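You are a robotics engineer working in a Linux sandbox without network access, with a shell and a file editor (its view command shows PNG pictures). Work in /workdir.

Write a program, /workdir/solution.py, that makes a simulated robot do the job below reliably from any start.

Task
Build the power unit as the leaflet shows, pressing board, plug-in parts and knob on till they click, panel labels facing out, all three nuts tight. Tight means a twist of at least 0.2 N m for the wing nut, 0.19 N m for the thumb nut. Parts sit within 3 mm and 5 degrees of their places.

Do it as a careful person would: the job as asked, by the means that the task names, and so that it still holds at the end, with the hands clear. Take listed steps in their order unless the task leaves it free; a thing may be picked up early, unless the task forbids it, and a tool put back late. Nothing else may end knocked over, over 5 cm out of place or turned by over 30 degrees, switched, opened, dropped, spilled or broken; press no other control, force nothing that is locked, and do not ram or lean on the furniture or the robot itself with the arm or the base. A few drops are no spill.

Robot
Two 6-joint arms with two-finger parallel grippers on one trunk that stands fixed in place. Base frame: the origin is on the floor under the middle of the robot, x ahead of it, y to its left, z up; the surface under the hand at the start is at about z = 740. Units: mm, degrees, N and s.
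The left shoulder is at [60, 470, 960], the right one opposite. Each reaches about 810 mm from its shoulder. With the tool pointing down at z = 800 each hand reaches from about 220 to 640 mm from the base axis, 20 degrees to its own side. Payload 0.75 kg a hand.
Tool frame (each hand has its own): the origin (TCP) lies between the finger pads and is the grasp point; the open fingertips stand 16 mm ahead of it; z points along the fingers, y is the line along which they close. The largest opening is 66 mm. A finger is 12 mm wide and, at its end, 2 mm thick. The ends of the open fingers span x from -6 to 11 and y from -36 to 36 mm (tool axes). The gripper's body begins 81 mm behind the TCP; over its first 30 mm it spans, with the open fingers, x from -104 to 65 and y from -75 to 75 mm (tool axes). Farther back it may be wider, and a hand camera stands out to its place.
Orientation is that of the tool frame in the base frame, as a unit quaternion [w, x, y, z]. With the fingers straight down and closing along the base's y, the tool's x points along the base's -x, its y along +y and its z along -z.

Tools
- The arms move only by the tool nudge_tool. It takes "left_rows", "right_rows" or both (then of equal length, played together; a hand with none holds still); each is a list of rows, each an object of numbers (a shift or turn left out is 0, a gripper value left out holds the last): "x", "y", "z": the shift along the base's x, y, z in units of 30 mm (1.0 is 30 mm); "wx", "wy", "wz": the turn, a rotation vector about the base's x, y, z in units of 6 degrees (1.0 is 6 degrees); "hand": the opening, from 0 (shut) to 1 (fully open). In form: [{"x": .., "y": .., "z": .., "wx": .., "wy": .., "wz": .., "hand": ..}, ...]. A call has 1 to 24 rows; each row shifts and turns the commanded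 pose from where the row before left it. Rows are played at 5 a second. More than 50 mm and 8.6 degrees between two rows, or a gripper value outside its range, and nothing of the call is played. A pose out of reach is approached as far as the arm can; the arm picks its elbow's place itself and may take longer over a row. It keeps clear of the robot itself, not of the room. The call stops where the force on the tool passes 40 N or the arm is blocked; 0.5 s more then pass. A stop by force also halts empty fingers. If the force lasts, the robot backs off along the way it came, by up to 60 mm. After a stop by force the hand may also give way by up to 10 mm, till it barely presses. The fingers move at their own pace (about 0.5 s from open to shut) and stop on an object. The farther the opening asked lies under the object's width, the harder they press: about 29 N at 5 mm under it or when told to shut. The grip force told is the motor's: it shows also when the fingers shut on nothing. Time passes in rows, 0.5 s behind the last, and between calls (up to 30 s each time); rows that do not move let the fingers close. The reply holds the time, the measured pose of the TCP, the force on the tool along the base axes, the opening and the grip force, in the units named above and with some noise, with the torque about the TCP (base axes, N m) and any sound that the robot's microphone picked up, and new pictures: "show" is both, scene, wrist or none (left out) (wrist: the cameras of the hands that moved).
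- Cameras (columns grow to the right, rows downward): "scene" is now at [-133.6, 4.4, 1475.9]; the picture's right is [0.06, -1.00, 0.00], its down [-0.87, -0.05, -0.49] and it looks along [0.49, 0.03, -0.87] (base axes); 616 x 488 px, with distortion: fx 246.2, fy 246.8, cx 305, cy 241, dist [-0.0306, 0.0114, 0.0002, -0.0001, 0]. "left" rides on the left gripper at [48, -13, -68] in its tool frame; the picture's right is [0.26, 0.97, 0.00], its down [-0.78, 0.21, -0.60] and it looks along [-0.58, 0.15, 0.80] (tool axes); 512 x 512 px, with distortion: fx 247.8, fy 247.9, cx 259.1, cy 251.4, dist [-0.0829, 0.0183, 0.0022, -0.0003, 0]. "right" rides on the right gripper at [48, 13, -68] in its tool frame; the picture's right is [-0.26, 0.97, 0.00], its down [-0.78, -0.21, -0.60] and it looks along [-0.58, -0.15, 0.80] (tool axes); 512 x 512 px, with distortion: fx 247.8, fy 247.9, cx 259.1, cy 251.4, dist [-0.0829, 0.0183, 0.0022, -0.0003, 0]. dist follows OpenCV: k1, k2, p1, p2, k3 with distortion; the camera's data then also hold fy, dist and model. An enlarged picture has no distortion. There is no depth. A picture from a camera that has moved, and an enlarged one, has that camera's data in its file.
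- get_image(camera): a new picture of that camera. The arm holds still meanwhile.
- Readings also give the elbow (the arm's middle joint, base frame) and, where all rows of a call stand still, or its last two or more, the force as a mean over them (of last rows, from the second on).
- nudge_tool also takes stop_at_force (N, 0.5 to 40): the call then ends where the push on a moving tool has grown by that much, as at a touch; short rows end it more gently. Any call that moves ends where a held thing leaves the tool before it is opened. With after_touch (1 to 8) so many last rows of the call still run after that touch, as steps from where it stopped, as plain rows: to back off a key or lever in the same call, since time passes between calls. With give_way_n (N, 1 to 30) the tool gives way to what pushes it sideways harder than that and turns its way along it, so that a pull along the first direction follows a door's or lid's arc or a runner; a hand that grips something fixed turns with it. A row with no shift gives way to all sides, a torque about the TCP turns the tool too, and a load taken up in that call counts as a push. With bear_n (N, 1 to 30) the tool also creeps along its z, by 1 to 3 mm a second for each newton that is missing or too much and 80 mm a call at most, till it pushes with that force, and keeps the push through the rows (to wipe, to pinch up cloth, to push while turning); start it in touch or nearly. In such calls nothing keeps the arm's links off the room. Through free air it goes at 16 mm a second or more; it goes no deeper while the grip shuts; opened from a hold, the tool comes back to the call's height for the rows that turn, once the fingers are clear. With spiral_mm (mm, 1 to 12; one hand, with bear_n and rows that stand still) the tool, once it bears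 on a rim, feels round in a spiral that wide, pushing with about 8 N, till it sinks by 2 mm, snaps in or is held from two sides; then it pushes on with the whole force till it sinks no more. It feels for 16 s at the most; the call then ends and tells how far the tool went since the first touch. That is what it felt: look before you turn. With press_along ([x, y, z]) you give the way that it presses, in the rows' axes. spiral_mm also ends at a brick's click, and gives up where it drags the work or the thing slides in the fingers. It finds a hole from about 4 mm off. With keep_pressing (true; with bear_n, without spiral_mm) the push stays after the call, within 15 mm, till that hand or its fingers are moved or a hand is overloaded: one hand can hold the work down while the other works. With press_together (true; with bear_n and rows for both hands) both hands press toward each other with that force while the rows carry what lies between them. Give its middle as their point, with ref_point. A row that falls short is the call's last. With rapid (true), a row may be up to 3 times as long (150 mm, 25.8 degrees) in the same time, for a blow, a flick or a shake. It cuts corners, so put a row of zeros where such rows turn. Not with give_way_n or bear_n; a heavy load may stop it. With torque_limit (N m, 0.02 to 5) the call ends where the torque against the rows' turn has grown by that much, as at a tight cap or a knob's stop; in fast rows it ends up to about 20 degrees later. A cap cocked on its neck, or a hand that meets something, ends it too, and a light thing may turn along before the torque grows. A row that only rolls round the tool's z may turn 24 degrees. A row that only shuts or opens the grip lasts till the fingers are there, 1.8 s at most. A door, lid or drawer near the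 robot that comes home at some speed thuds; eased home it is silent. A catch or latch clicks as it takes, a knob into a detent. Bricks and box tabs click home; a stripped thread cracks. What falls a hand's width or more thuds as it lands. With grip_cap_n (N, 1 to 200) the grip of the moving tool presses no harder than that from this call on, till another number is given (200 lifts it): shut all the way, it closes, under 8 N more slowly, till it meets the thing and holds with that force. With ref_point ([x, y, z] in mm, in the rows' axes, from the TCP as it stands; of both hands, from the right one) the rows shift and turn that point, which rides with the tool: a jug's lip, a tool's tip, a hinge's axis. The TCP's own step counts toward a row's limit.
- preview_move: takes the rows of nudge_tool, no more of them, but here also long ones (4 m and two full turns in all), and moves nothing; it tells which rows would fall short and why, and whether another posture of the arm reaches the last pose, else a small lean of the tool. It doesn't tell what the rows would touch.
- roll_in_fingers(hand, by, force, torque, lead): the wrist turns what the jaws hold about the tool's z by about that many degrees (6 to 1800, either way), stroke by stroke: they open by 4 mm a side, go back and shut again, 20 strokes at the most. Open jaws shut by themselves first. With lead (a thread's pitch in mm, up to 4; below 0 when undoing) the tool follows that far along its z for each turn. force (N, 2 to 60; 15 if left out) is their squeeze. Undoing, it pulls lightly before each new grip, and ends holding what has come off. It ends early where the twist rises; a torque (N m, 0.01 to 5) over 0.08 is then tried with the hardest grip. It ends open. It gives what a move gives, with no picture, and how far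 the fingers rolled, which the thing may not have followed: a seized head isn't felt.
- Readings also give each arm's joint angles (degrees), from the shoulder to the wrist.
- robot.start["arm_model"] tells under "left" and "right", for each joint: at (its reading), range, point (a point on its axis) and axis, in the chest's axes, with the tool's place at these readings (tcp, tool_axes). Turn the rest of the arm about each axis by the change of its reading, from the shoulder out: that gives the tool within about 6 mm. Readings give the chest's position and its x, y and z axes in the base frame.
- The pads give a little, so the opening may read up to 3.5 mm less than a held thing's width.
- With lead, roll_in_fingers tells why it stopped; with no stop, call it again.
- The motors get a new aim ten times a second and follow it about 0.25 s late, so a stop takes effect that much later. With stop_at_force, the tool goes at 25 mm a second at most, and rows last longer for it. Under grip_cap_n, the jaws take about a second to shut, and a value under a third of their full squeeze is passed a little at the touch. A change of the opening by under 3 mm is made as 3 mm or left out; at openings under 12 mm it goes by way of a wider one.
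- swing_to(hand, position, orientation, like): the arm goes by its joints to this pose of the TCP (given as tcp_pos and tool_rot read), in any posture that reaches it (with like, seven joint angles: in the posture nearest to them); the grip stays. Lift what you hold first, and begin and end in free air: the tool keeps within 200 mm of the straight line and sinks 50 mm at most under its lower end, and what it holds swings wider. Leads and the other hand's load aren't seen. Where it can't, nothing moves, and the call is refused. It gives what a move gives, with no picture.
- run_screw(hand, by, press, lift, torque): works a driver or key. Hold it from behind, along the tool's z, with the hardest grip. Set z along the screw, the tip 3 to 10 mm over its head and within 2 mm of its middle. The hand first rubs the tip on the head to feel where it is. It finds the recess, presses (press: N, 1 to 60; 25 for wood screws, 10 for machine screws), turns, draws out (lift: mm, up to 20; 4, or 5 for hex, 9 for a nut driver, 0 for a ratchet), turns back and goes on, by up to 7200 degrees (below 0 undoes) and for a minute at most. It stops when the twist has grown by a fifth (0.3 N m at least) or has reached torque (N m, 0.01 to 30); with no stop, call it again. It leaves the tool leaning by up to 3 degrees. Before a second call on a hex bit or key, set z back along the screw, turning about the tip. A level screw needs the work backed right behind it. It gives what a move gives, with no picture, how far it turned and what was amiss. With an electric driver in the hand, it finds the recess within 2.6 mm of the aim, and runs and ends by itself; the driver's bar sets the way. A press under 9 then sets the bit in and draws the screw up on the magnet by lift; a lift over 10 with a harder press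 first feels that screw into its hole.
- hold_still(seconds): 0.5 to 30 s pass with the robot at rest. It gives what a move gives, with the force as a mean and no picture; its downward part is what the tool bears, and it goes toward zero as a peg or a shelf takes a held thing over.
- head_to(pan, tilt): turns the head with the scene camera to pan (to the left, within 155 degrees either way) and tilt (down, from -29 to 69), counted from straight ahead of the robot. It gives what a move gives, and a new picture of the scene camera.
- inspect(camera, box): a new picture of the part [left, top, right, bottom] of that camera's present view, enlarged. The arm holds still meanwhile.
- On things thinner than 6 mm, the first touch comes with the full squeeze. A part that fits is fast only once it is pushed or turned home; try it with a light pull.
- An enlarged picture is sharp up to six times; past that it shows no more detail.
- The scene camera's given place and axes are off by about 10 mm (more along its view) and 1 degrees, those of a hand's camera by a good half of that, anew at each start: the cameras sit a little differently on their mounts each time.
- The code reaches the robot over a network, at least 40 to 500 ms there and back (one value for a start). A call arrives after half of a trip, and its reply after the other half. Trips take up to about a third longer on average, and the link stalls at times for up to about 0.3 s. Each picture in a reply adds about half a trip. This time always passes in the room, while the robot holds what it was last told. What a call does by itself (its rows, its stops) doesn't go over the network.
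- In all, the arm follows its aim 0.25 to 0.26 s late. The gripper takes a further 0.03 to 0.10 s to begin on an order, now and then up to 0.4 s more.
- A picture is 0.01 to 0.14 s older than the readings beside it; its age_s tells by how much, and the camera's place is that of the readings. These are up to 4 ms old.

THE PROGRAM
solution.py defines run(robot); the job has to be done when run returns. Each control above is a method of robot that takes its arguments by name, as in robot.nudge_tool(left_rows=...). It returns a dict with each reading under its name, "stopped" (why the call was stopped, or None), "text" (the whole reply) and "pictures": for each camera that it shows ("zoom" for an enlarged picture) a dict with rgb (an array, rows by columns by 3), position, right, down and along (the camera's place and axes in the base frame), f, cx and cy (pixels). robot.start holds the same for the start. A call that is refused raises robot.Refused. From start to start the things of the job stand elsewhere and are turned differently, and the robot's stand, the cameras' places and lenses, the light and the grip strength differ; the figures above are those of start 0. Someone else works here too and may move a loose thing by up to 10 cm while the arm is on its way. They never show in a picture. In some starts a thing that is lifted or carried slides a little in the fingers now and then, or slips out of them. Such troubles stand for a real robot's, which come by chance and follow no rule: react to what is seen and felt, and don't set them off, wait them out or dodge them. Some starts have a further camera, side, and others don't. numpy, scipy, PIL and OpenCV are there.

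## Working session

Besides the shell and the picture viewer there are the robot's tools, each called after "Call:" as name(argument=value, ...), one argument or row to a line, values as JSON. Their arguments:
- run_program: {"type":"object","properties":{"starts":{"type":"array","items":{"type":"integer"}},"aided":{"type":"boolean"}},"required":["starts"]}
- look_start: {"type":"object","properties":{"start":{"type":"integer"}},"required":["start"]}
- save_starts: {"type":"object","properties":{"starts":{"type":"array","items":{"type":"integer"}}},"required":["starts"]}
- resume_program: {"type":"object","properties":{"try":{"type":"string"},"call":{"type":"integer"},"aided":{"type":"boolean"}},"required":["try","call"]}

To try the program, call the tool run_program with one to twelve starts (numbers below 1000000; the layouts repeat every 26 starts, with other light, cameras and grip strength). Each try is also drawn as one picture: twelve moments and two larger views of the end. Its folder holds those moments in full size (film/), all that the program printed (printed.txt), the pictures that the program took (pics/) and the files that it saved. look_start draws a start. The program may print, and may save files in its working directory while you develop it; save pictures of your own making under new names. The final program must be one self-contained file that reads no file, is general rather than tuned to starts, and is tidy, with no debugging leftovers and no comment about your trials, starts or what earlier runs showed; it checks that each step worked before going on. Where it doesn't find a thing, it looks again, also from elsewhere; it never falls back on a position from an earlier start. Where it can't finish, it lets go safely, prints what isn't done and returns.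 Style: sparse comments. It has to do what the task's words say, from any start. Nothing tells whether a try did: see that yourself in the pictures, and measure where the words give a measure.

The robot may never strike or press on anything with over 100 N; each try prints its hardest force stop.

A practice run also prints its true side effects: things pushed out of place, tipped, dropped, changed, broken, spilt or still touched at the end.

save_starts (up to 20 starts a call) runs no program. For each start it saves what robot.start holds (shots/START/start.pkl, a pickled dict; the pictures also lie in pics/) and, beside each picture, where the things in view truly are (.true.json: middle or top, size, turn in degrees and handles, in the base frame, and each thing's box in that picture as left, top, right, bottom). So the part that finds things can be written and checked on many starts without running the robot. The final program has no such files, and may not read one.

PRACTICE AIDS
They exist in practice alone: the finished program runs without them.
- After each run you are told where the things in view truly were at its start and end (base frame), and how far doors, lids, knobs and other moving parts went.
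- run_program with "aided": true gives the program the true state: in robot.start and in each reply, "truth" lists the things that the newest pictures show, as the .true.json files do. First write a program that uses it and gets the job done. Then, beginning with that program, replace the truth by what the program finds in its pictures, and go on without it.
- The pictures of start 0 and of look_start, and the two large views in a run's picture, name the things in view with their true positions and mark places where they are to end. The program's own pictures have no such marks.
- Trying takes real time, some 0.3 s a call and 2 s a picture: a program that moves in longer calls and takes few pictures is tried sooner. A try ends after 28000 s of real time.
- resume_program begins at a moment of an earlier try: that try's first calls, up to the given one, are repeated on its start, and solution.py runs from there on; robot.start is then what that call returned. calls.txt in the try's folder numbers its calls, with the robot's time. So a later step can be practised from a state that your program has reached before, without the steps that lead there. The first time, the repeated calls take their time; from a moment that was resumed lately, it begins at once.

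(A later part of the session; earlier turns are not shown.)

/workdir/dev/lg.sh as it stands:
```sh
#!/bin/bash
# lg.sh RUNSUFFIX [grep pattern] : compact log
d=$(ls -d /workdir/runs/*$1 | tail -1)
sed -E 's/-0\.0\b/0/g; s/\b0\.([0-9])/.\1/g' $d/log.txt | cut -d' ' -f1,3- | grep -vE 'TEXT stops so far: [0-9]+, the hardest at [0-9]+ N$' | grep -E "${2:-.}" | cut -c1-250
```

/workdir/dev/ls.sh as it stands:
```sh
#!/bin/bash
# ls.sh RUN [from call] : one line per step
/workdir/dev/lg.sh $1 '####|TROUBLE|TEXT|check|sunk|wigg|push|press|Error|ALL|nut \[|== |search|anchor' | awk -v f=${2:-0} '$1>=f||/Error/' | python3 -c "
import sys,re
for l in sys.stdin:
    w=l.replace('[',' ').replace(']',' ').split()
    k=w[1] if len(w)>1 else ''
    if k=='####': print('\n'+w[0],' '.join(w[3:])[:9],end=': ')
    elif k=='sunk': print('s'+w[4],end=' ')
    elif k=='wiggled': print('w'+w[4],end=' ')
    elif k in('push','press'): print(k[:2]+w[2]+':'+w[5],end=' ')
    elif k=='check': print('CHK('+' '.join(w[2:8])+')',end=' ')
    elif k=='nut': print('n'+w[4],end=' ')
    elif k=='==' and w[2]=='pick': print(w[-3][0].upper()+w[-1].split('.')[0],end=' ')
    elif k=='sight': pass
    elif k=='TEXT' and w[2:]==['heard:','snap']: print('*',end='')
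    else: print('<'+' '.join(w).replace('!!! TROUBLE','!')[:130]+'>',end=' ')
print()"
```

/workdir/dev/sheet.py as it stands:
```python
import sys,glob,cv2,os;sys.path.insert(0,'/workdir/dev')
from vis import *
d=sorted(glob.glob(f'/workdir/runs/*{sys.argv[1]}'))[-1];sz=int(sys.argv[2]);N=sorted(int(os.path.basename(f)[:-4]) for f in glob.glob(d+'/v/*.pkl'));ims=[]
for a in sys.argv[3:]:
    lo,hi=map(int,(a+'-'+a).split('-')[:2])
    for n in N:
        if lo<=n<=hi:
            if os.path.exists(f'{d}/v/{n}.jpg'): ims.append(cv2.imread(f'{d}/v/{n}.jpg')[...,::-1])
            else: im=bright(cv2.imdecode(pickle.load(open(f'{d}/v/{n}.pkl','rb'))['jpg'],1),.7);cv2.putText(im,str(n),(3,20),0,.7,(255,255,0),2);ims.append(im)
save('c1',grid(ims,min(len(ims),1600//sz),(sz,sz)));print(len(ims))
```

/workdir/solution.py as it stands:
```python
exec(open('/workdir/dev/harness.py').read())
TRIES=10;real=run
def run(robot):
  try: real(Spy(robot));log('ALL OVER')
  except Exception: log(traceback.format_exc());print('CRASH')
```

```bash
cd /workdir && for s in 44 45 46 47 48 49; do echo "=== $s"; dev/ls.sh 043_start$s | sed -E 's/<[0-9]+ anchor( -?[0-2]?\.?[0-9]){6}>//g; s/CHK\([^)]*\)//g; s/ n[0-9.]+//g' | cut -c1-900 | awk 'length>62'; done
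```

```text
=== 44
89 1 board: L19 <94 ! the board is not where it was> <105 search board (.66, 489, -43, 752)> R19 L10 <142 anchor 1.9 .1 6.8 -.2 2.9 -.5> s.7 pu8:.6 pu14:.6 *pu20:-.2  
732 8 heat si: L40 <742 anchor .4 -.5 .5 5.7 .9 -7.6> <744 anchor .7 .1 .8 -3.0 -.3 3.8> L <764 anchor 5.2 .1 -4.0 -.2 6.6 .1> s1.5 pu8:1.2 *pu14:.7  
787 9 relay: R2 R42 L s4.8 w1.9 s1.9 pu8:1.4 pu14:1.6 *pu20:.6  
890 11 fuse: L20 s5.2 pu8:5.3 pu14:5.3 pu20:5.1 pu26:1.0  pr12:1.1 pr18:1.0 pr24:.6 pr29:.8 pr34:.7  <946 ! the fuse does not sit right> L5 s4.9 pu8:3.8 *pu14:.1  
1102 14 front : L <1113 anchor 9.0 -.4 14.3 -.2 5.5 -.6> <1114 TEXT stopped in row 4 (left hand): the held thing left the tool; the commanded pose is now the measured one> <1114 ! the left arm fell short (stopped in row 4 (left hand): the held thing left the tool; the commanded pose is now the measured> <1123 search front panel (.77, 484, 547, 774), (.65, 484, 566, 774), (.71, 485, 530, 774), (.56, 524, 546, 773), (.37, 524, 568, 77> L1  s.3  
1257 17 knob: R10 <1267 anchor .0 .1 -.1 .4 -4.8 .0> <1269 anchor .9 .0 1.9 -.4 4.6 .0> L s1.2 pu8:1.3 *pu14:.3  
=== 45
538 5 choke: <541 ! the choke is not where it was> <549 search choke (.65, 345, -226, 750)> R L s.9 *pu8:-.4  
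781 9 relay: R2 R42 <818 anchor -4.4 .2 3.9 -.2 -6.6 .5> L s1.7 pu8:1.7 *pu14:.4  
1469 19 thumb : <1469 == pull left -35.4 35.4 .0> R L s5.4  <1754 ALL OVER> 
=== 46
<164 ! not found: lid, rack, fuse holder> <328 ! not found: lid, rack, fuse holder> <492 ! not found: lid, rack> <656 ! not found: lid, rack> <820 ! not found: lid, rack, fuse holder> <984 ! not found: lid, rack, fuse holder> <1148 ! not found: lid, rack> <1312 ! not found: lid, rack, fuse holder> <1476 ! not found: lid, rack> <1640 ! not found: lid, rack> <1640 ALL OVER> 
=== 47
93 1 board: <96 == aside relay> R12   <121 == aside capacitor> L2 <143 == aside thumb nut> L9 R40 L10 s1.4 pu8:1.3 pu14:1.3 *pu20:.3  
597 5 choke: R  L <629 TEXT stopped in row 3 (left hand): the force on the tool passed its limit at 48 N (the readings are from after the stop); the > <629 ! the left arm fell short (stopped in row 3 (left hand): the force on the tool passed its limit at 48 N (the readings are from> L s.8 pu8:1.0 pu14:1.0 *pu20:-.5  
666 6 capacit: <668 == pull left -70.0 .0 .0> L39 R41 L s4.9 w1.7 s1.7 pu8:1.6 pu14:1.4 *pu20:-.2  
895 9 relay: R2 <905 anchor -.2 .1 1.9 .5 4.5 .9> R42  L  s2.1 pu8:2.0 pu14:2.1 pu20:2.0 *pu26:.6  
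1028 12 termin: R10  R40  L s5.7 w3.6 s2.1 pu8:1.9 pu14:2.0 pu20:1.9 *pu26:1.0  
=== 48
97 1 board: R10 <109 anchor 2.7 -.7 -4.7 .1 .2 .2> L50 L10 s.7 pu8:.6 *pu14:-.7  
655 6 capacit: R2 <667 anchor 3.3 .4 -4.9 .3 .3 .1> <674 ! something is in the way of the capacitor> <676 == aside capacitor> <684 ! something is in the way of the capacitor> <686 == aside capacitor> R41 <709 anchor 2.6 .0 -4.6 .4 -.4 1.0> R41 <730 anchor 4.0 .6 -4.3 -.2 2.7 .9> L s1.5 pu8:1.4 *pu14:.2  
771 7 capacit: R41 <783 anchor 4.1 .9 -6.2 .1 2.7 1.5> L s1.6 pu8:1.6 pu14:1.6 *pu20:-1.9  
893 9 relay: R42 <905 anchor 4.4 .2 -2.4 .0 5.0 -.5> L <926 anchor 0 .1 10.8 -.4 1.8 -.5> s4.6 w.5 s.6 pu8:.3  pu14:1.8  *pu20:-.2  
1259 16 lid: L s8.1 w7.9 s4.3 w4.1 <1315 ! the lid does not go in> s.4  
1345 17 knob: R R <1358 anchor 3.6 .3 -4.4 0 .5 0> L s12.2 w5.7 s.9 pu8:.8 *pu14:-.3  
1651 19 thumb : <1651 == pull left -35.4 35.4 .0> R <1680 anchor 2.5 .3 -5.2 .3 .2 -.1> <1690 ! something is in the way of the thumb nut> <1692 == aside thumb nut> <1700 TEXT stopped in row 1 (right hand): the force on the tool passed its limit at 42 N (the readings are from after the stop); th> <1700 ! the right arm fell short (stopped in row 1 (right hand): the force on the tool passed its limit at 42 N (the readings are f> <1702 == aside thumb nut> <1709 ! something is in the way of the thumb nut> <1711 == aside thumb nut> R20 <1731 anchor 3.4 .4 -5.3 .0 .0 0> s16.5 w16.3 <1752 anchor .7 .1 -.8 -.1 4.8 .1> s16.4 w16.3 s16.0 w15.8 <1781 anchor .5 .0 -.6 0 3.5 .1> s16.4 w16.3 s16.0 w15.8 s16.4 w16.2  s15.7 w15.6 s15.7 w15.5 <1856 ! the thumb nut does not go in> <1857 == aside thumb nut> <1865 ! something is in the way of the thumb nut> <1867 == aside thumb nut> <1875 ! something is in t
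=== 49
569 5 choke: R <586 TEXT stopped in row 7 (right hand): the held thing left the tool; the commanded pose is now the measured one> <586 ! the right arm fell short (stopped in row 7 (right hand): the held thing left the tool; the commanded pose is now the measure> <595 search choke (.76, 479, -245, 751)> R <612 ! the choke is not where it was> <620 search choke (.78, 488, -303, 751)> R L s1.1 pu8:1.1 *pu14:0  
866 9 relay: R1 R42 L <918 anchor -.3 .3 1.0 .6 3.5 -.5> <920 anchor -.3 .0 -1.3 0 -4.0 -.2> s1.5 pu8:1.4 pu14:1.6 *pu20:.1  
1225 15 rear p: L <1238 TEXT stopped in row 4 (left hand): the held thing left the tool; the commanded pose is now the measured one> <1238 ! the left arm fell short (stopped in row 4 (left hand): the held thing left the tool; the commanded pose is now the measured> <1246 search rear panel (.56, 478, 407, 775), (.31, 487, 427, 775), (.54, 479, 382, 774), (.88, 529, 405, 775), (.75, 529, 421, 774> L1  s1.8  
```

```bash
cd /workdir && cat src/f_motion.py; grep -n -i "panel" src/i_things.py src/c_parts.py
```

```text
# ---------------------------------------------------------------- moving an arm with soft, sticky joints

STIFFNESS = np.array([43, 265, 227, 78, 37, 10.4]) * 1000
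SAG = np.array([0, 0.133, 0.11, 0, 0, 0]) * DEG / 1000
PLAY = np.array([0.13, 0.0, 0.38, 0.17, 0.15, 0.2]) * DEG
OPENING = 66.0
ROW_UNITS = np.repeat((30, 6 * DEG), 3)
DOWN = ry(np.pi)
CLEAR_SIGHT = unit(np.array([0, -0.4, 1]))
PARK = np.array([0, -20, 115, 0, 85, 0]) * DEG


class Trouble(Exception):
    """A step did not go as planned."""


class Stopped(Trouble):
    """The robot ended a move early."""


class Missing(Trouble):
    """A part is gone from where it was put in."""


class Arm:
    def __init__(self, robot, side):
        self.robot, self.side, self.shoulder = robot, side, shift(SHOULDERS[side])
        self.heard, self.twists = "", []
        self.lens, self.bench_tint, self.balance = None, None, np.ones(3, np.float32)
        self.note(robot.start)
        self.kin = Kinematics(side)
        self.aim = self.q + self.lead(self.q, 0)

    def nominal(self, q):
        return chain(self.shoulder, q)[-1]

    def note(self, reply):
        q = np.delete(reply[self.side + "_joint angles"], 2) * DEG
        q[[0, 3, 5]] *= -1 if self.side == "left" else 1
        frames = chain(self.shoulder, q)
        J = jacobian(frames, frames[-1, :3, 3])[:3]
        miss = reply[self.side + "_tcp_pos"] - frames[-1, :3, 3]
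        self.reply, self.q = reply, q + J.T @ np.linalg.solve(J @ J.T + 250 ** 2 * np.eye(3), miss)
        self.width = reply[self.side + "_width"]
        self.listen(reply)

    def listen(self, reply):
        self.heard += "".join(line for line in reply["text"].splitlines() if line.startswith("heard"))
        return reply

    @property
    def tool(self):
        return self.kin.tool(self.q)

    @property
    def clicked(self):
        return "click" in self.heard or "snap" in self.heard

    @property
    def parked(self):
        return abs(self.q - PARK).max() < 5 * DEG

    @property
    def squeezing(self):
        return self.reply[self.side + "_grasp_force"] > 8

    @property
    def torque(self):
        return self.reply[self.side + "_wrist_torque"][2]

    def lead(self, q, way):
        """How far the aim lies ahead of joints that move this way."""
        torque = gravity(chain(self.shoulder, q))
        return way * (PLAY + (0, 0.1 * DEG / 1000 * max(torque[1], 2000), 0, 0, 0, 0)) - SAG * torque

    def leverage(self, q):
        """The motion of the pads per motion of the joints."""
        frames = chain(self.kin.base, q + self.kin.bent(q))
        return jacobian(frames, apply(frames[-1], PAD))

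    def nudge(self, steps, width=None, **options):
        rows = [dict(zip(("x", "y", "z", "wx", "wy", "wz"), (step / ROW_UNITS).tolist())) for step in steps]
        if width is not None:
            rows[0]["hand"] = float(np.clip(width / OPENING, 0, 1))
        for i in range(0, len(rows), 24):
            self.note(self.robot.nudge_tool(**{self.side + "_rows": rows[i:i + 24]}, **options))
            if self.reply["stopped"] or "out of reach" in self.reply["text"]:
                self.aim = self.q + self.lead(self.q, 0)
                self.kin.shunned += [] if self.reply["stopped"] else [self.tool]
                raise Stopped(f"the {self.side} arm fell short ({self.reply['stopped'] or 'out of reach'})")

    def grip(self, width, **options):
        self.nudge(np.zeros((2, 6)), width, **options)

    def play(self, path, width=None, push=None, **options):
        """Leads the joints through the path, a row each; with `push`, against something, with a force and torque each."""
        steps, last, T = [], self.q, self.nominal(self.aim)
        rest = self.lead(last, 0)
        way = np.clip((self.aim - last - rest) / (self.lead(last, 1) - rest), -1, 1)
        if push is not None:
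            way = np.sign(push[0] @ self.leverage(last)) * (0, push[0][2] != 0, 0, 0, 0, push[0][5] != 0)
        for i, q in enumerate(path):
            way = np.clip(way + (q - last) / (0.03 * DEG), -1, 1)
            aim = q + self.lead(q, way) + (0 if push is None else push[i] @ self.leverage(q) / STIFFNESS)
            last, before, T = q, T, self.nominal(aim)
            step = offset(before, T)
            parts = int(max(norm(step[:3]) / 48, norm(step[3:]) / (8.5 * DEG))) + 1
            steps += [step / parts] * parts
        self.nudge(steps, width, **options)
        self.aim = self.q + self.lead(self.q, way) if push is None else aim

    def relax(self):
        self.play([self.q] * 2, push=np.zeros((2, 6)))

    def shove(self, force):
        """Presses down and eases off again in one call, so that no click falls between two calls."""
        self.play([self.q] * 8, push=np.outer([force] * 7 + [2], (0, 0, -1, 0, 0, 0)))

    def jiggle(self, twist):
        """Bears down lightly while it leans to all sides in turn, and twists to and fro."""
        pushes = [(1.5 * np.cos(a), 1.5 * np.sin(a), -3, 0, 0, 6000 * twist * np.sin(1.5 * a)) for a in np.arange(12) * 60 * DEG]
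        self.play([self.q] * 13, push=np.array([*pushes, (0, 0, -2, 0, 0, 0)]))

    def stroke(self, T, axis, relief):
        """The joint path that turns the hand from T clockwise about the upright axis, as far as it goes."""
        tools = np.array([about(axis, rz(-a * DEG)) @ T for a in range(0, 335, 5)])
        good = (slack(self.kin.rough_joints(tools)) > 0) & (relief.pinch(tools, 36, True) < 3)
        return np.array([self.kin.joints(T) for T in tools[:np.argmin(np.r_[good, False])]])

    def twist(self, path):
        """Turns on along the path, bearing down lightly. Returns the twist beyond that of free running, N m."""
        self.play(path, push=[np.array([0, 0, -1.5, 0, 0, -1])] * len(path))
        self.twists.append(self.torque)
        readings, free = self.twists[-1:], np.median(self.twists)
        while len(readings) < 4 and np.mean(readings) > free + 0.16:
            self.nudge(np.zeros((1, 6)))
            readings.append(self.torque)
            log("readings", np.array(readings) * 100, free)  #D
        return np.mean(readings) - free

    def take_up_play(self):
        """Brings the shoulder's aim to where that joint is about to sink."""
        before, play = self.aim, (self.q + self.lead(self.q, 0.8) - self.aim) * (0, 1, 0, 0, 0, 0)
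        if play[1] > 0.25 * DEG:
            self.aim = before + play
            log("play", play[1] / DEG)  #D
            self.nudge([offset(self.nominal(before), self.nominal(self.aim))])

    def creep(self, move, free=True):
        """Shifts the hand down without turning its aim, which it follows far more steadily."""
        before, frames = self.q, chain(self.shoulder, self.q)
        gain = self.leverage(self.q) @ np.linalg.inv(jacobian(frames, frames[-1, :3, 3]))
        step, rows = np.linalg.solve(gain[:3, :3], move), int(norm(move) / 4) + 1
        self.aim = joints_for(inv(self.shoulder) @ shift(step) @ self.nominal(self.aim))
        self.nudge([np.r_[step / rows, 0, 0, 0]] * rows)
        if free:
            way = np.sign(self.q - before) * (abs(self.q - before) > 0.15 * DEG)
            self.aim = self.q + np.clip(self.aim - self.q, *(self.lead(self.q, np.where(way, way, k)) for k in (-1, 1)))

    def paced(self, path, speed=40.0):
        """The dense joint path in rows of at most `speed` mm, easing in and out."""
        path = np.array(path)
        poses = [self.nominal(q) for q in path]
        steps = np.array([offset(a, b) for a, b in zip(poses, poses[1:])])
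        length = np.r_[0, np.cumsum(np.maximum(norm(steps[:, :3], axis=1) / speed, norm(steps[:, 3:], axis=1) / (7.4 * DEG)))]
        n = int(length[-1] + 1) + (length[-1] > 0.5)
        pace = np.minimum(np.minimum(np.arange(n), np.arange(n)[::-1]) + 0.5, 1)
        at = np.cumsum(pace) / pace.sum() * length[-1]
        return np.array([np.interp(at, length, joint) for joint in path.T]).T

    def follow(self, path, width=None, speed=40.0):
        self.play(self.paced(path, speed), width)

    def swing(self, q, width=None):
        self.follow(np.linspace(self.q, q, 20), width)

    def line(self, start, end, step):
        d = offset(start, end)
        n = int(max(norm(d[:3]) / step, norm(d[3:]) / (6 * DEG))) + 1
        return [self.kin.joints(moved(start, d * k / n)) for k in range(1, n + 1)]

    def slide(self, T, speed=12.0, width=None):
        self.play(self.line(self.tool, T, speed), width)

    def rise(self, height, speed=12.0):
        self.slide(raised(self.tool, height), speed)

    def miss(self, T, points):
        """How far sideways these points of the tool are from where T puts them."""
        return norm((apply(T, points) - apply(self.tool, points))[..., :2], axis=-1).max()

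    def bearings(self, T):
        out = unit((T - self.shoulder)[:3, 3] * (1, 1, 0))
        return np.array([out, np.cross(UP, out), UP])

    def aloft(self, T, height, reserve):
        return shift((reserve, reserve, height) @ self.bearings(T)) @ T

    def poise(self, T, point, slant=1.0):
        """Comes down over T on a slant, so that no joint has to turn back through its play."""
        if self.tool[2, 3] < T[2, 3] + 24:
            self.slide(self.aloft(T, 32, 3.5 * slant))
        self.slide(self.aloft(T, 17, 2.2 * slant), 8)
        self.close_in(self.aloft(T, 7, 0.7 * slant), point)

    def close_in(self, T, point):
        self.take_up_play()
        axes, radius = self.bearings(T), norm((T - self.shoulder)[:2, 3])
        out, side, up = axes @ (apply(T, point) - apply(self.tool, point))
        if -0.1 < side < 0.4:
            side = 0
        else:
            side += (np.sign(side) * PLAY[0] - self.aim[0] + self.q[0]) * radius * (0.8 if side > 0 else 0.5)
        self.creep((min(out, 0), side, min(up, 0)) @ axes)

    def sink(self, steps):
        """Goes straight down by these steps; True if the hand is held up."""
        short = 0.0
        self.take_up_play()
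        for step in steps:
            height = self.tool[2, 3]
            self.creep(-step * UP, free=False)
            short = max(0.7 * short + 0.9 * step - height + self.tool[2, 3], 0)
            if short > 2.3:
                return True
        return False

    def travel(self, T, relief, width=None, load=np.zeros((0, 3))):
        """Takes the hand and its load over everything to T."""
        points = np.vstack([hand_at(self.width), hand_at(width or 0), load])
        ends = np.array([self.q, self.kin.joints(T)])
        drawn_in = np.where((1, 0, 0, 0, 0, 1), ends, PARK)
        for straight, corners in ((True, ends), (False, ends), (False, [ends[0], *drawn_in, ends[1]])):
            way = [q for a, b in zip(corners, corners[1:])
                   for q in np.linspace(a, b, 3 + int((abs(b - a) * (30, 30, 25, 12, 12, 8)).max()))]
            poses = np.array([self.kin.tool(q) for q in way])
            if straight:
                poses[:, :3, 3] = np.linspace(poses[0, :3, 3], T[:3, 3], len(poses))
            lift = np.maximum(relief.lift(posed(poses, points)) + 16, 0)
            z = np.pad(poses[:, 2, 3] + np.minimum(lift, 170), 1)
            z = np.max([z[2:], z[1:-1], z[:-2]], 0)
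            poses[:, 2, 3] = np.minimum(np.maximum.accumulate(z), np.maximum.accumulate(z[::-1])[::-1])
            path = np.array([self.q, *self.line(self.tool, poses[0], 15), *map(self.kin.joints, poses[1:]),
                             *self.line(poses[-1], T, 15)])
            if lift.max() < 170 and slack(path).min() > -7 * DEG and abs(np.diff(path, axis=0)).max() < 25 * DEG:
                break
        path[:, 1] = np.minimum(path[:, 1], HIGHEST[1])
        if poses[0, 2, 3] > self.tool[2, 3] + 25:
            start = len(self.line(self.tool, poses[0], 15))
            self.follow(path[:start + 1], speed=25)
            path = np.vstack([self.q, path[start:]])
        self.follow(path, width, 30 if len(load) else 40)

    def watch(self, point):
        """Turns the camera to the point from near the shoulder."""
        postures = [np.r_[heading(point - self.shoulder[:3, 3]), np.array([-35, 120, 0, pitch, 0]) * DEG] for pitch in range(20, 90, 3)]
        self.swing(max(postures, key=lambda q: unit(apply(inv(self.kin.tool(q) @ self.kin.eye), point)) @ CLEAR_SIGHT))

    def close_view(self, points, margin):
        """An enlarged picture of these points and `margin` mm around them."""
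        p = apply(inv(self.tool @ self.kin.eye), points)
        p[:, 2] = np.maximum(p[:, 2], 0.6 * norm(p[:, :2], axis=1))
        pixels = np.clip(cv2.projectPoints(p, 0 * UP, 0 * UP, *self.lens)[0][:, 0], 0, 512)
        half = np.clip(np.ptp(pixels, axis=0).max() / 2 + margin * self.lens[0][0, 0] / p[:, 2].mean(), 50, 256)
        middle = np.clip((pixels.min(0) + pixels.max(0)) / 2, half, 512 - half)
        return self.picture([*(middle - half), *(middle + half)] if half < 215 else None)

    def picture(self, box=None):
        if box is None:
            picture = self.listen(self.robot.get_image(camera=self.side))["pictures"][self.side]
            self.lens = lens_of(picture)
        else:
            picture = self.listen(self.robot.inspect(camera=self.side, box=[int(b) for b in box]))["pictures"]["zoom"]
        view = View(picture)
        view.arm, view.width = self, self.width
        view.q = joints_for(inv(self.shoulder) @ view.read @ inv(MOUNTS[self.side]))
        return self.locate(view)

    def locate(self, view):
        view.tool = self.kin.tool(view.q)
        view.pose, view.hand = view.tool @ self.kin.eye, finger_bodies(view.tool, view.width)
        return view
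src/i_things.py:82:    Kind("front panel", [("y", 2, (0, 0, 42))], alike=2, lying="", most=30),
src/i_things.py:83:    Kind("rear panel", [("y", 2, (0, 0, 42))], alike=2, lying="", most=30),
src/i_things.py:131:    Site("front panel", "chassis", (0, -75, 6), 62, 8, reach=595),
src/i_things.py:132:    Site("rear panel", "chassis", (0, 75, 6), 62, 8, reach=595),
src/c_parts.py:99:def panel_solids(colour, prints):
src/c_parts.py:129:    "front panel": panel_solids("white", [spot(rect(80, 25.5, -55, 34.7), 1.1, "black"),
src/c_parts.py:131:    "rear panel": panel_solids("black", [prism(rect(60, 30, 60, 30), -1.1, -1, "white", "b"),
```

```bash
cd /workdir && dev/lg.sh 043_start39 | awk '$1>=1509 && $1<=1664' | cut -c1-110
```

```text
1509 sight front panel .92 .71 605 [0 -1.1 -.5 .3 .5 -.4]
1509 check [.2 .1 .1 .0 0 0] 
1509 #### STATE 15 rear panel
1512 sight rear panel .88 .63 523 [-.3 -.4 0 .0 -.1 -.2]
1512 evidence [214.5 153.2] [36.8 -9.1]
1512 votes [107.2 .0]
1512 == pick rear panel .69 left 2 9.76
1514 sight rear panel .61 .66 535 [.4 .6 .0 .0 0 .0]
1518 at [.0 .0 -.9 .0 .2 .2]
1519 grip 1.80 33.00
1521 held .82 207 [-.1 .0 .0 .0 -.2 -.4] 1.80
1521 put .44 True [520.3 111.6 745.1]
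1525 fingers .73 196 [-.5 -.4 .2 0 0 -.1]
1527 anchor [1.0 -.4 -.3 -.1 .8 .3]
1527 held .84 724 [1.0 -.4 -.3 -.1 .8 .3] 1.80
1528 unit .72 159 [.2 .2 1.7 .1 0 .4]
1531 held .69 206 [0 .0 0 0 0 -.1] 1.80
1532 unit .71 173 [-.2 .1 .4 -.1 .1 .0]
1533 at [.9 -.6 2.3 .4 .1 .3]
1535 play 1.82
1537 play 1.22
1539 at [-1.4 .5 -4.5 .6 .4 .2]
1541 play 1.83
1543 play .28
1545 at [-2.8 1.3 -1.5 .5 .6 .2]
1546 sunk [-1.7 .7 62.3 .3 .4 .2]
1547 wiggled [-.9 -2.2 62.2 .3 .1 -.4]
1551 fingers .73 184 [3.2 2.2 8.4 -.1 -.2 .1]
1553 anchor [-2.9 1.6 9.5 -.8 -.6 -.8]
1553 held .79 738 [-2.9 1.6 9.5 -.8 -.6 -.8] 1.80
1554 unit .68 162 [0 -.4 0 .1 -.1 .1]
1555 play 1.82
1558 held .70 217 [.5 -.7 .1 .8 .4 .4] 1.80
1559 unit .71 170 [0 .3 -.1 -.1 0 .0]
1560 at [.4 .2 1.1 -.2 -.9 -.3]
1562 play 1.83
1564 play 1.82
1566 at [-2.6 3.1 -11.3 .7 1.5 -.2]
1568 play 1.82
1571 at [1.5 -1.4 1.2 -.1 .3 -.3]
1575 sunk [3.5 -3.0 56.3 -.8 -.2 .1]
1576 wiggled [-.5 -7.1 52.8 -.8 .1 -.4]
1583 sunk [4.7 -6.7 23.9 -1.4 -1.1 -.8]
1584 wiggled [5.2 -4.1 20.5 -1.1 -1.0 -1.6]
1585 sunk [5.3 -4.1 20.6 -1.1 -1.0 -1.6]
1586 wiggled [5.7 -4.8 20.4 -1.4 -.9 -2.4]
1590 fingers .68 209 [-.7 -.2 -.5 -.1 -.3 -.1]
1592 anchor [13.9 -1.0 -5.2 .2 15.2 .4]
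1592 held .83 757 [13.9 -1.0 -5.2 .2 15.2 .4] 1.80
1593 unit .71 154 [.2 -.3 .3 .1 -.1 -.1]
1596 held .59 256 [.2 -.2 -.1 .3 .3 .1] 1.80
1597 unit .71 213 [.5 .4 -.6 -.1 .2 -.2]
1597 play 1.89
1599 at [-1.1 4.0 -6.9 .5 .3 .2]
1603 at [-1.7 1.7 .2 .6 .8 -.2]
1607 at [.1 .9 1.5 .0 .5 .7]
1610 sunk [1.9 .5 61.3 -.2 .1 .6]
1611 wiggled [1.9 .5 61.2 .0 .0 .1]
1616 fingers .65 200 [.6 -1.0 -.8 .1 .1 .1]
1619 anchor [.1 -.3 7.9 .4 -1.3 -.1]
1619 held .58 830 [.1 -.3 7.9 .4 -1.3 -.1] 1.80
1620 unit .61 197 [-1.1 6.3 .0 0 -.2 .6]
1621 play 1.88
1624 held .57 253 [-.5 .4 .2 -.5 -.5 -.3] 1.80
1625 unit .39 216 [2.4 -1.8 .8 .2 .1 -.4]
1625 play 1.88
1627 at [-2.9 2.8 -7.8 1.9 2.0 .2]
1629 play 1.88
1631 play 1.87
1633 at [-2.6 3.0 -10.5 1.8 1.3 -.1]
1635 play 1.86
1637 play 1.86
1639 at [-3.0 4.1 -9.2 1.4 1.6 .6]
1639 play 1.88
1642 sunk [-6.7 .9 36.7 2.3 2.4 .2]
1643 wiggled [-3.6 .2 35.4 2.5 2.3 .2]
1643 play 1.55
1645 sunk [-1.1 -.5 35.7 2.3 1.9 .4]
1646 wiggled [1.9 -.8 34.8 2.4 1.6 .5]
1651 fingers .72 207 [.4 -1.9 -1.7 .0 0 .2]
1653   TEXT left hand out of reach, approached as far as the arm can: row 14 (row 14: the arm is stretched; sh
1653 !!! TROUBLE the left arm fell short (out of reach)
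1655 put 1.58 True [520.1 119.1 746.8]
1662 fingers .71 212 [.8 -1.3 -.6 .0 0 .2]
1663   TEXT stopped in row 5 (left hand): the held thing left the tool; the commanded pose is now the measured
1663 !!! TROUBLE the left arm fell short (stopped in row 5 (left hand): the held thing left the tool; the comm
```

```bash
cd /workdir && python3 dev/sheet.py 043_start39 530 1509-1540; sed -n 60,135p src/c_parts.py
```

```text
9
def lid_solids():
    return [prism(rect(268, 164), 0, 2, "white"),
            *[spot(rect(3.3, 36, x, 50), 2.1, "ink") for x in range(-100, 101, 10)],
            *[spot(circle(3.7, x), 2, "metal") for x in (-126, 126)],
            prism(blunted(104, 13, 2), 20, 24, "black"), prism(rect(100, 9), 24, 26, "black", ""),
            *[prism(rect(11, 11, x), 2, 20, "black", "") for x in (-45, 45)],
            rod(7.3, 2, 3.5, "grey", "", 70, -48), rod(3, 3.5, 16.5, "metal", "", 70, -48)]


def capacitor_solids():
    return [*plug(26, 26, 5, "black"), rod(11.87, 7, 42, "navy", "bs"), rod(11.87, 42, 43, "navy", r_top=10.9),
            spot(circle(9.5), 43.2, "metal"), block(-3.1, 3.1, 10, 12.1, 7, 41.5, "white")]


def relay_solids():
    return [*plug(22, 30, 5, "black"), prism(rect(19.9, 27.8), 7, 31.3, "red", "bs"),
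            prism(rect(19.9, 27.8), 31.3, 32.3, "red", top=rect(18, 26))]


def terminal_solids():
    places = (-15, -5, 5, 15)
    return [*plug(40, 14, 4, "green"), prism(rect(39.8, 13.7), 7.6, 23.2, "green", "bs"),
            prism(rect(39.8, 13.7), 23.2, 24.2, "green", top=rect(38, 12)),
            *[spot(circle(2.7, x), 24.5, "white") for x in places],
            *[spot(rect(6, 6.5, x, 14.5), 6.9, "ink").at(rx(90 * DEG)) for x in places]]


def wing_nut_solids():
    wing = prism([(6.3, 1), (17, 5.1), (17, 14), (10.1, 14), (6.3, 9)], -1.9, 1.9, "metal")
    return [rod(7.1, 0, 9, "metal"), spot(circle(3.35), 9, "grey"),
            wing.at(rx(90 * DEG)), wing.at(rz(np.pi) @ rx(90 * DEG))]


def fuse_solids():
    cap = [rod(7.07, 15.5, 25.1, "metal", "bs"), rod(7.07, 25.1, 25.6, "metal", "ts", r_top=6.6)]
    along_z = [rod(7, -15.5, 15.5, "white", "s"), *cap, *[s.at(rx(np.pi)) for s in cap]]
    return [s.at(shift(0, 0, 7.1) @ ry(90 * DEG)) for s in along_z]


def panel_solids(colour, prints):
    plate = prism([(-121, 0), (121, 0), (124, 3), (124, 61.5), (-124, 61.5), (-124, 3)], -1, 1, colour)
    return [s.at(rx(90 * DEG)) for s in (plate, *prints)]


def stand_solids(length, width, x, y, gap, clip, height):
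    return [prism(rect(length, width), 0, 4, "black"),
            *[prism(rect(clip, 3, i * x, j * y + k * gap), 4, height, "black", "")
              for i, j, k in product((-1, 1), repeat=3)]]


LEAFLET_LEAN = 60 * DEG
SHAPES = {name: Shape(solids) for name, solids in {
    "chassis": chassis_solids(),
    "stud": [rod(3, 0, 13, "white")],
    "board": board_solids(),
    "lid": lid_solids(),
    "seat": [rod(27, 0, 3, "white"), rod(9.9, 3, 15, "white"), spot(circle(3.4), 15, "grey")],
    "transformer": [rod(23, 0, 3, "copper", "", r_top=26.3), rod(26.3, 3, 7.7, "copper", "s"), rod(27.3, 7.7, 21.2, "yellow"),
                    rod(26.15, 21.2, 28.5, "copper", "ts"), spot(circle(11.7), 28.5, "black")],
    "disc": [rod(23, 0, 9, "black"), spot(circle(3.4), 9, "ink")],
    "wing nut": wing_nut_solids(),
    "choke": [*plug(32, 28, 5, "black"), rod(12.6, 7, 20.5, "yellow"), spot(circle(5.7), 20.5, "copper")],
    "capacitor": capacitor_solids(),
    "heat sink": [prism(rect(50, 30), 0, 6, "black", "bs"),
                  *[prism(rect(1.6, 30, 6.05 * k), 6, 31.8, "black", "ts" if abs(k) == 4 else "") for k in range(-4, 5)]],
    "relay": relay_solids(),
    "fuse": fuse_solids(),
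    "terminal block": terminal_solids(),
    "fan": [prism(rect(15, 50), 0, 50, "black"), spot(rect(8, 16, -25), 7.5, "white").at(ry(90 * DEG))],
    "front panel": panel_solids("white", [spot(rect(80, 25.5, -55, 34.7), 1.1, "black"),
                                          spot(rect(228, 3.2, 0, 7), 1.1, "teal")]),
    "rear panel": panel_solids("black", [prism(rect(60, 30, 60, 30), -1.1, -1, "white", "b"),
                                         *[prism(rect(4, 40, x, 30), -1.1, 1.1, "grey", "bt") for x in range(-105, -48, 8)]]),
    "knob": [rod(12.1, 0, 17, "orange"), rod(3.4, -0.05, 0, "copper", "b")],
    "thumb nut": [rod(7.5, 0, 4, "brass", "b"), rod(12.6, 4, 13.8, "brass"), rod(3.35, -0.05, 13.85, "ink", "bt")],
    "rack": stand_solids(230, 66, 84, 20, 4.5, 20, 18),
```

```bash
cd /workdir && cat dev/harness.py | cut -c1-220; awk '$1>=1528 && $1<=1546' runs/043_start39/trace.txt | cut -c1-260
```

```text
# dev harness: logging + overlays. exec'd by solution.py
exec(open('/workdir/dev/env.py').read())
import traceback,re
LOG=open('log.txt','w',buffering=1);NOW=[0,0];os.makedirs('v',exist_ok=True)
def fmt(a):
    if isinstance(a,(float,np.floating)): return '%.2f'%a
    if isinstance(a,np.ndarray): return '['+' '.join('%.1f'%x for x in a.ravel())+']'
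    return str(a)
def log(*a): print('%d %.0f'%tuple(NOW),*map(fmt,a),file=LOG)
TRUTH=open('truth.pkl','wb')
class Spy:
    def __init__(s,r): s.r=r;s.start=r.start;s.Refused=r.Refused;s.truth=None
    def __getattr__(s,n):
        def f(**k):
            x=getattr(s.r,n)(**k);NOW[0]+=1;NOW[1]=x.get('time',NOW[1])
            if x.get('truth') and n=='get_image': pickle.dump((NOW[0],x['truth']),TRUTH);TRUTH.flush()
            t=[l for l in x['text'].split('\n') if l and not re.match(r'(time|stops so far|chest|head pan|(left|right)(_\w+|_joint angles|_mean force| joints allow.*):)',l)]
            if n in('inspect','get_image'): t=[l for l in t if 'heard' in l]
            if t: log('  TEXT',' | '.join(t)[:400])
            return x
        return f
_pic=Arm.picture
def pic(s,box=None):
    v=_pic(s,box);v.n=NOW[0];pickle.dump(packview(v),open(f'v/{v.n}.pkl','wb'));return v
Arm.picture=pic
TR=open('trace.txt','w',buffering=1);_nudge=Arm.nudge
def nudge(s,steps,*a,**k):
    try: _nudge(s,steps,*a,**k)
    finally: print(NOW[0],s.side[0],len(steps),fmt(np.sum(steps,0)[:3]),fmt(apply(s.tool,PAD)),fmt(s.q/DEG),fmt(np.array(s.reply[s.side+'_ft_force'])),s.width,file=TR)
Arm.nudge=nudge
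def snap(view,bodies,others,text):
    nm={id(s):n for n,s in SHAPES.items()};pickle.dump(dict(text=text,pose=view.pose,tool=view.tool,name=nm.get(id(bodies[0][0])),T=bodies[0][1],others=[(nm[id(s)],T) for s,T in others]),open(f'v/{view.n}.fit','wb'))
    cv2.imwrite(f'v/{view.n}.jpg',lab(draw(view,bodies,[*others,*view.hand]),f'{view.n} {text}')[...,::-1])
def note(*a): log(*a)
def dump(H,i):
    W=H.world;pickle.dump(dict(i=i,arms=[(a.kin.mount,a.kin.errors,a.aim,a.balance,a.lens,a.bench_tint) for a in H.arms],leaflet=W.leaflet,free=W.free,
      things=[(t.name,t.local,t.host and W.things.index(t.host),t.votes) for t in W.things]),open(f'state{NOW[0]}.pkl','wb'));log('#### STATE',i,STEPS[i].part if i<len(STEPS) else '')
def checkpoint(J): dump(J.hands,len(STEPS)-len(J.sites))
def restore(H,path):
    d=pickle.load(open(path,'rb'));W=H.world;W.leaflet,W.free=d['leaflet'],d['free'];W.things=[Thing(*t[:2]) for t in d['things']];NOW[0]=int(path.split('state')[-1][:-4])
    for t,(_,_,h,v) in zip(W.things,d['things']): t.host,t.votes=None if h is None else W.things[h],v
    for a,x in zip(H.arms,d['arms']): a.kin.mount,a.kin.errors,a.aim,a.balance,a.lens,a.bench_tint=(*x,np.array([.23,0]))[:6]
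    return d['i']
TRIES=5
1529 l 2 [0.3 4.3 -16.4] [522.9 114.0 866.5] [-34.3 51.0 44.1 -5.7 83.4 -111.0] [1.6 -1.9 3.2] 1.8
1530 l 3 [-2.4 -2.7 -10.1] [522.6 114.4 854.8] [-34.3 51.3 45.8 -5.7 81.5 -111.1] [1.1 -0.2 1.4] 1.8
1533 l 2 [-2.4 -2.1 -5.1] [521.0 111.8 852.0] [-34.6 51.3 46.4 -5.7 80.7 -111.4] [1.9 -0.2 3.2] 1.8
1534 l 3 [7.6 1.0 51.5] [522.8 111.9 880.0] [-34.3 50.9 41.8 -6.1 85.6 -111.4] [2.2 -0.7 -5.9] 1.8
1535 l 2 [0.2 2.7 -14.8] [524.1 113.4 872.7] [-34.2 50.4 44.1 -5.9 83.3 -111.1] [15.1 -10.6 -0.6] 1.8
1536 l 1 [-1.6 1.1 -18.4] [524.2 113.6 866.9] [-34.2 51.3 43.4 -5.8 83.7 -111.1] [-14.3 8.1 -2.3] 1.8
1537 l 3 [-3.9 -2.1 -10.2] [522.6 113.7 855.8] [-34.3 51.2 45.7 -5.8 81.5 -111.1] [5.4 -2.6 1.6] 1.8
1538 l 1 [-1.4 1.0 -12.3] [521.5 114.8 847.9] [-34.3 51.2 47.3 -5.7 80.1 -111.1] [1.9 -1.4 2.6] 1.8
1539 l 1 [-1.7 -2.3 -0.0] [519.0 112.7 845.1] [-34.6 51.3 47.6 -5.7 79.9 -111.2] [-8.4 4.6 -0.1] 1.8
1540 l 4 [8.6 1.5 42.0] [524.3 111.5 876.4] [-34.3 51.9 40.5 -6.0 86.2 -111.5] [-3.5 1.3 -3.1] 1.8
1541 l 2 [-1.0 1.7 1.9] [523.4 113.5 872.2] [-34.2 50.8 43.5 -6.0 84.0 -111.2] [17.7 -12.3 -1.1] 1.8
1542 l 1 [-1.6 1.1 -18.4] [524.1 114.4 870.7] [-34.1 50.8 43.7 -6.0 83.8 -111.0] [-7.8 4.3 -0.8] 1.8
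1543 l 4 [-3.5 -2.2 -14.1] [521.9 116.4 853.0] [-34.1 50.9 46.9 -6.0 80.9 -110.9] [6.6 -3.1 0.2] 1.8
1544 l 1 [-0.4 0.2 -2.8] [520.7 116.6 848.8] [-34.1 50.8 47.8 -6.0 80.1 -110.9] [6.9 -4.1 0.4] 1.8
1545 l 1 [-2.2 -3.0 -0.0] [517.7 113.7 848.1] [-34.5 50.8 48.0 -6.0 80.1 -111.0] [3.9 -2.9 -1.1] 1.8
1546 l 1 [-0.0 0.0 -3.0] [518.6 113.2 848.0] [-34.5 50.8 48.0 -6.0 79.8 -111.0] [6.4 -4.9 0.8] 1.8
```

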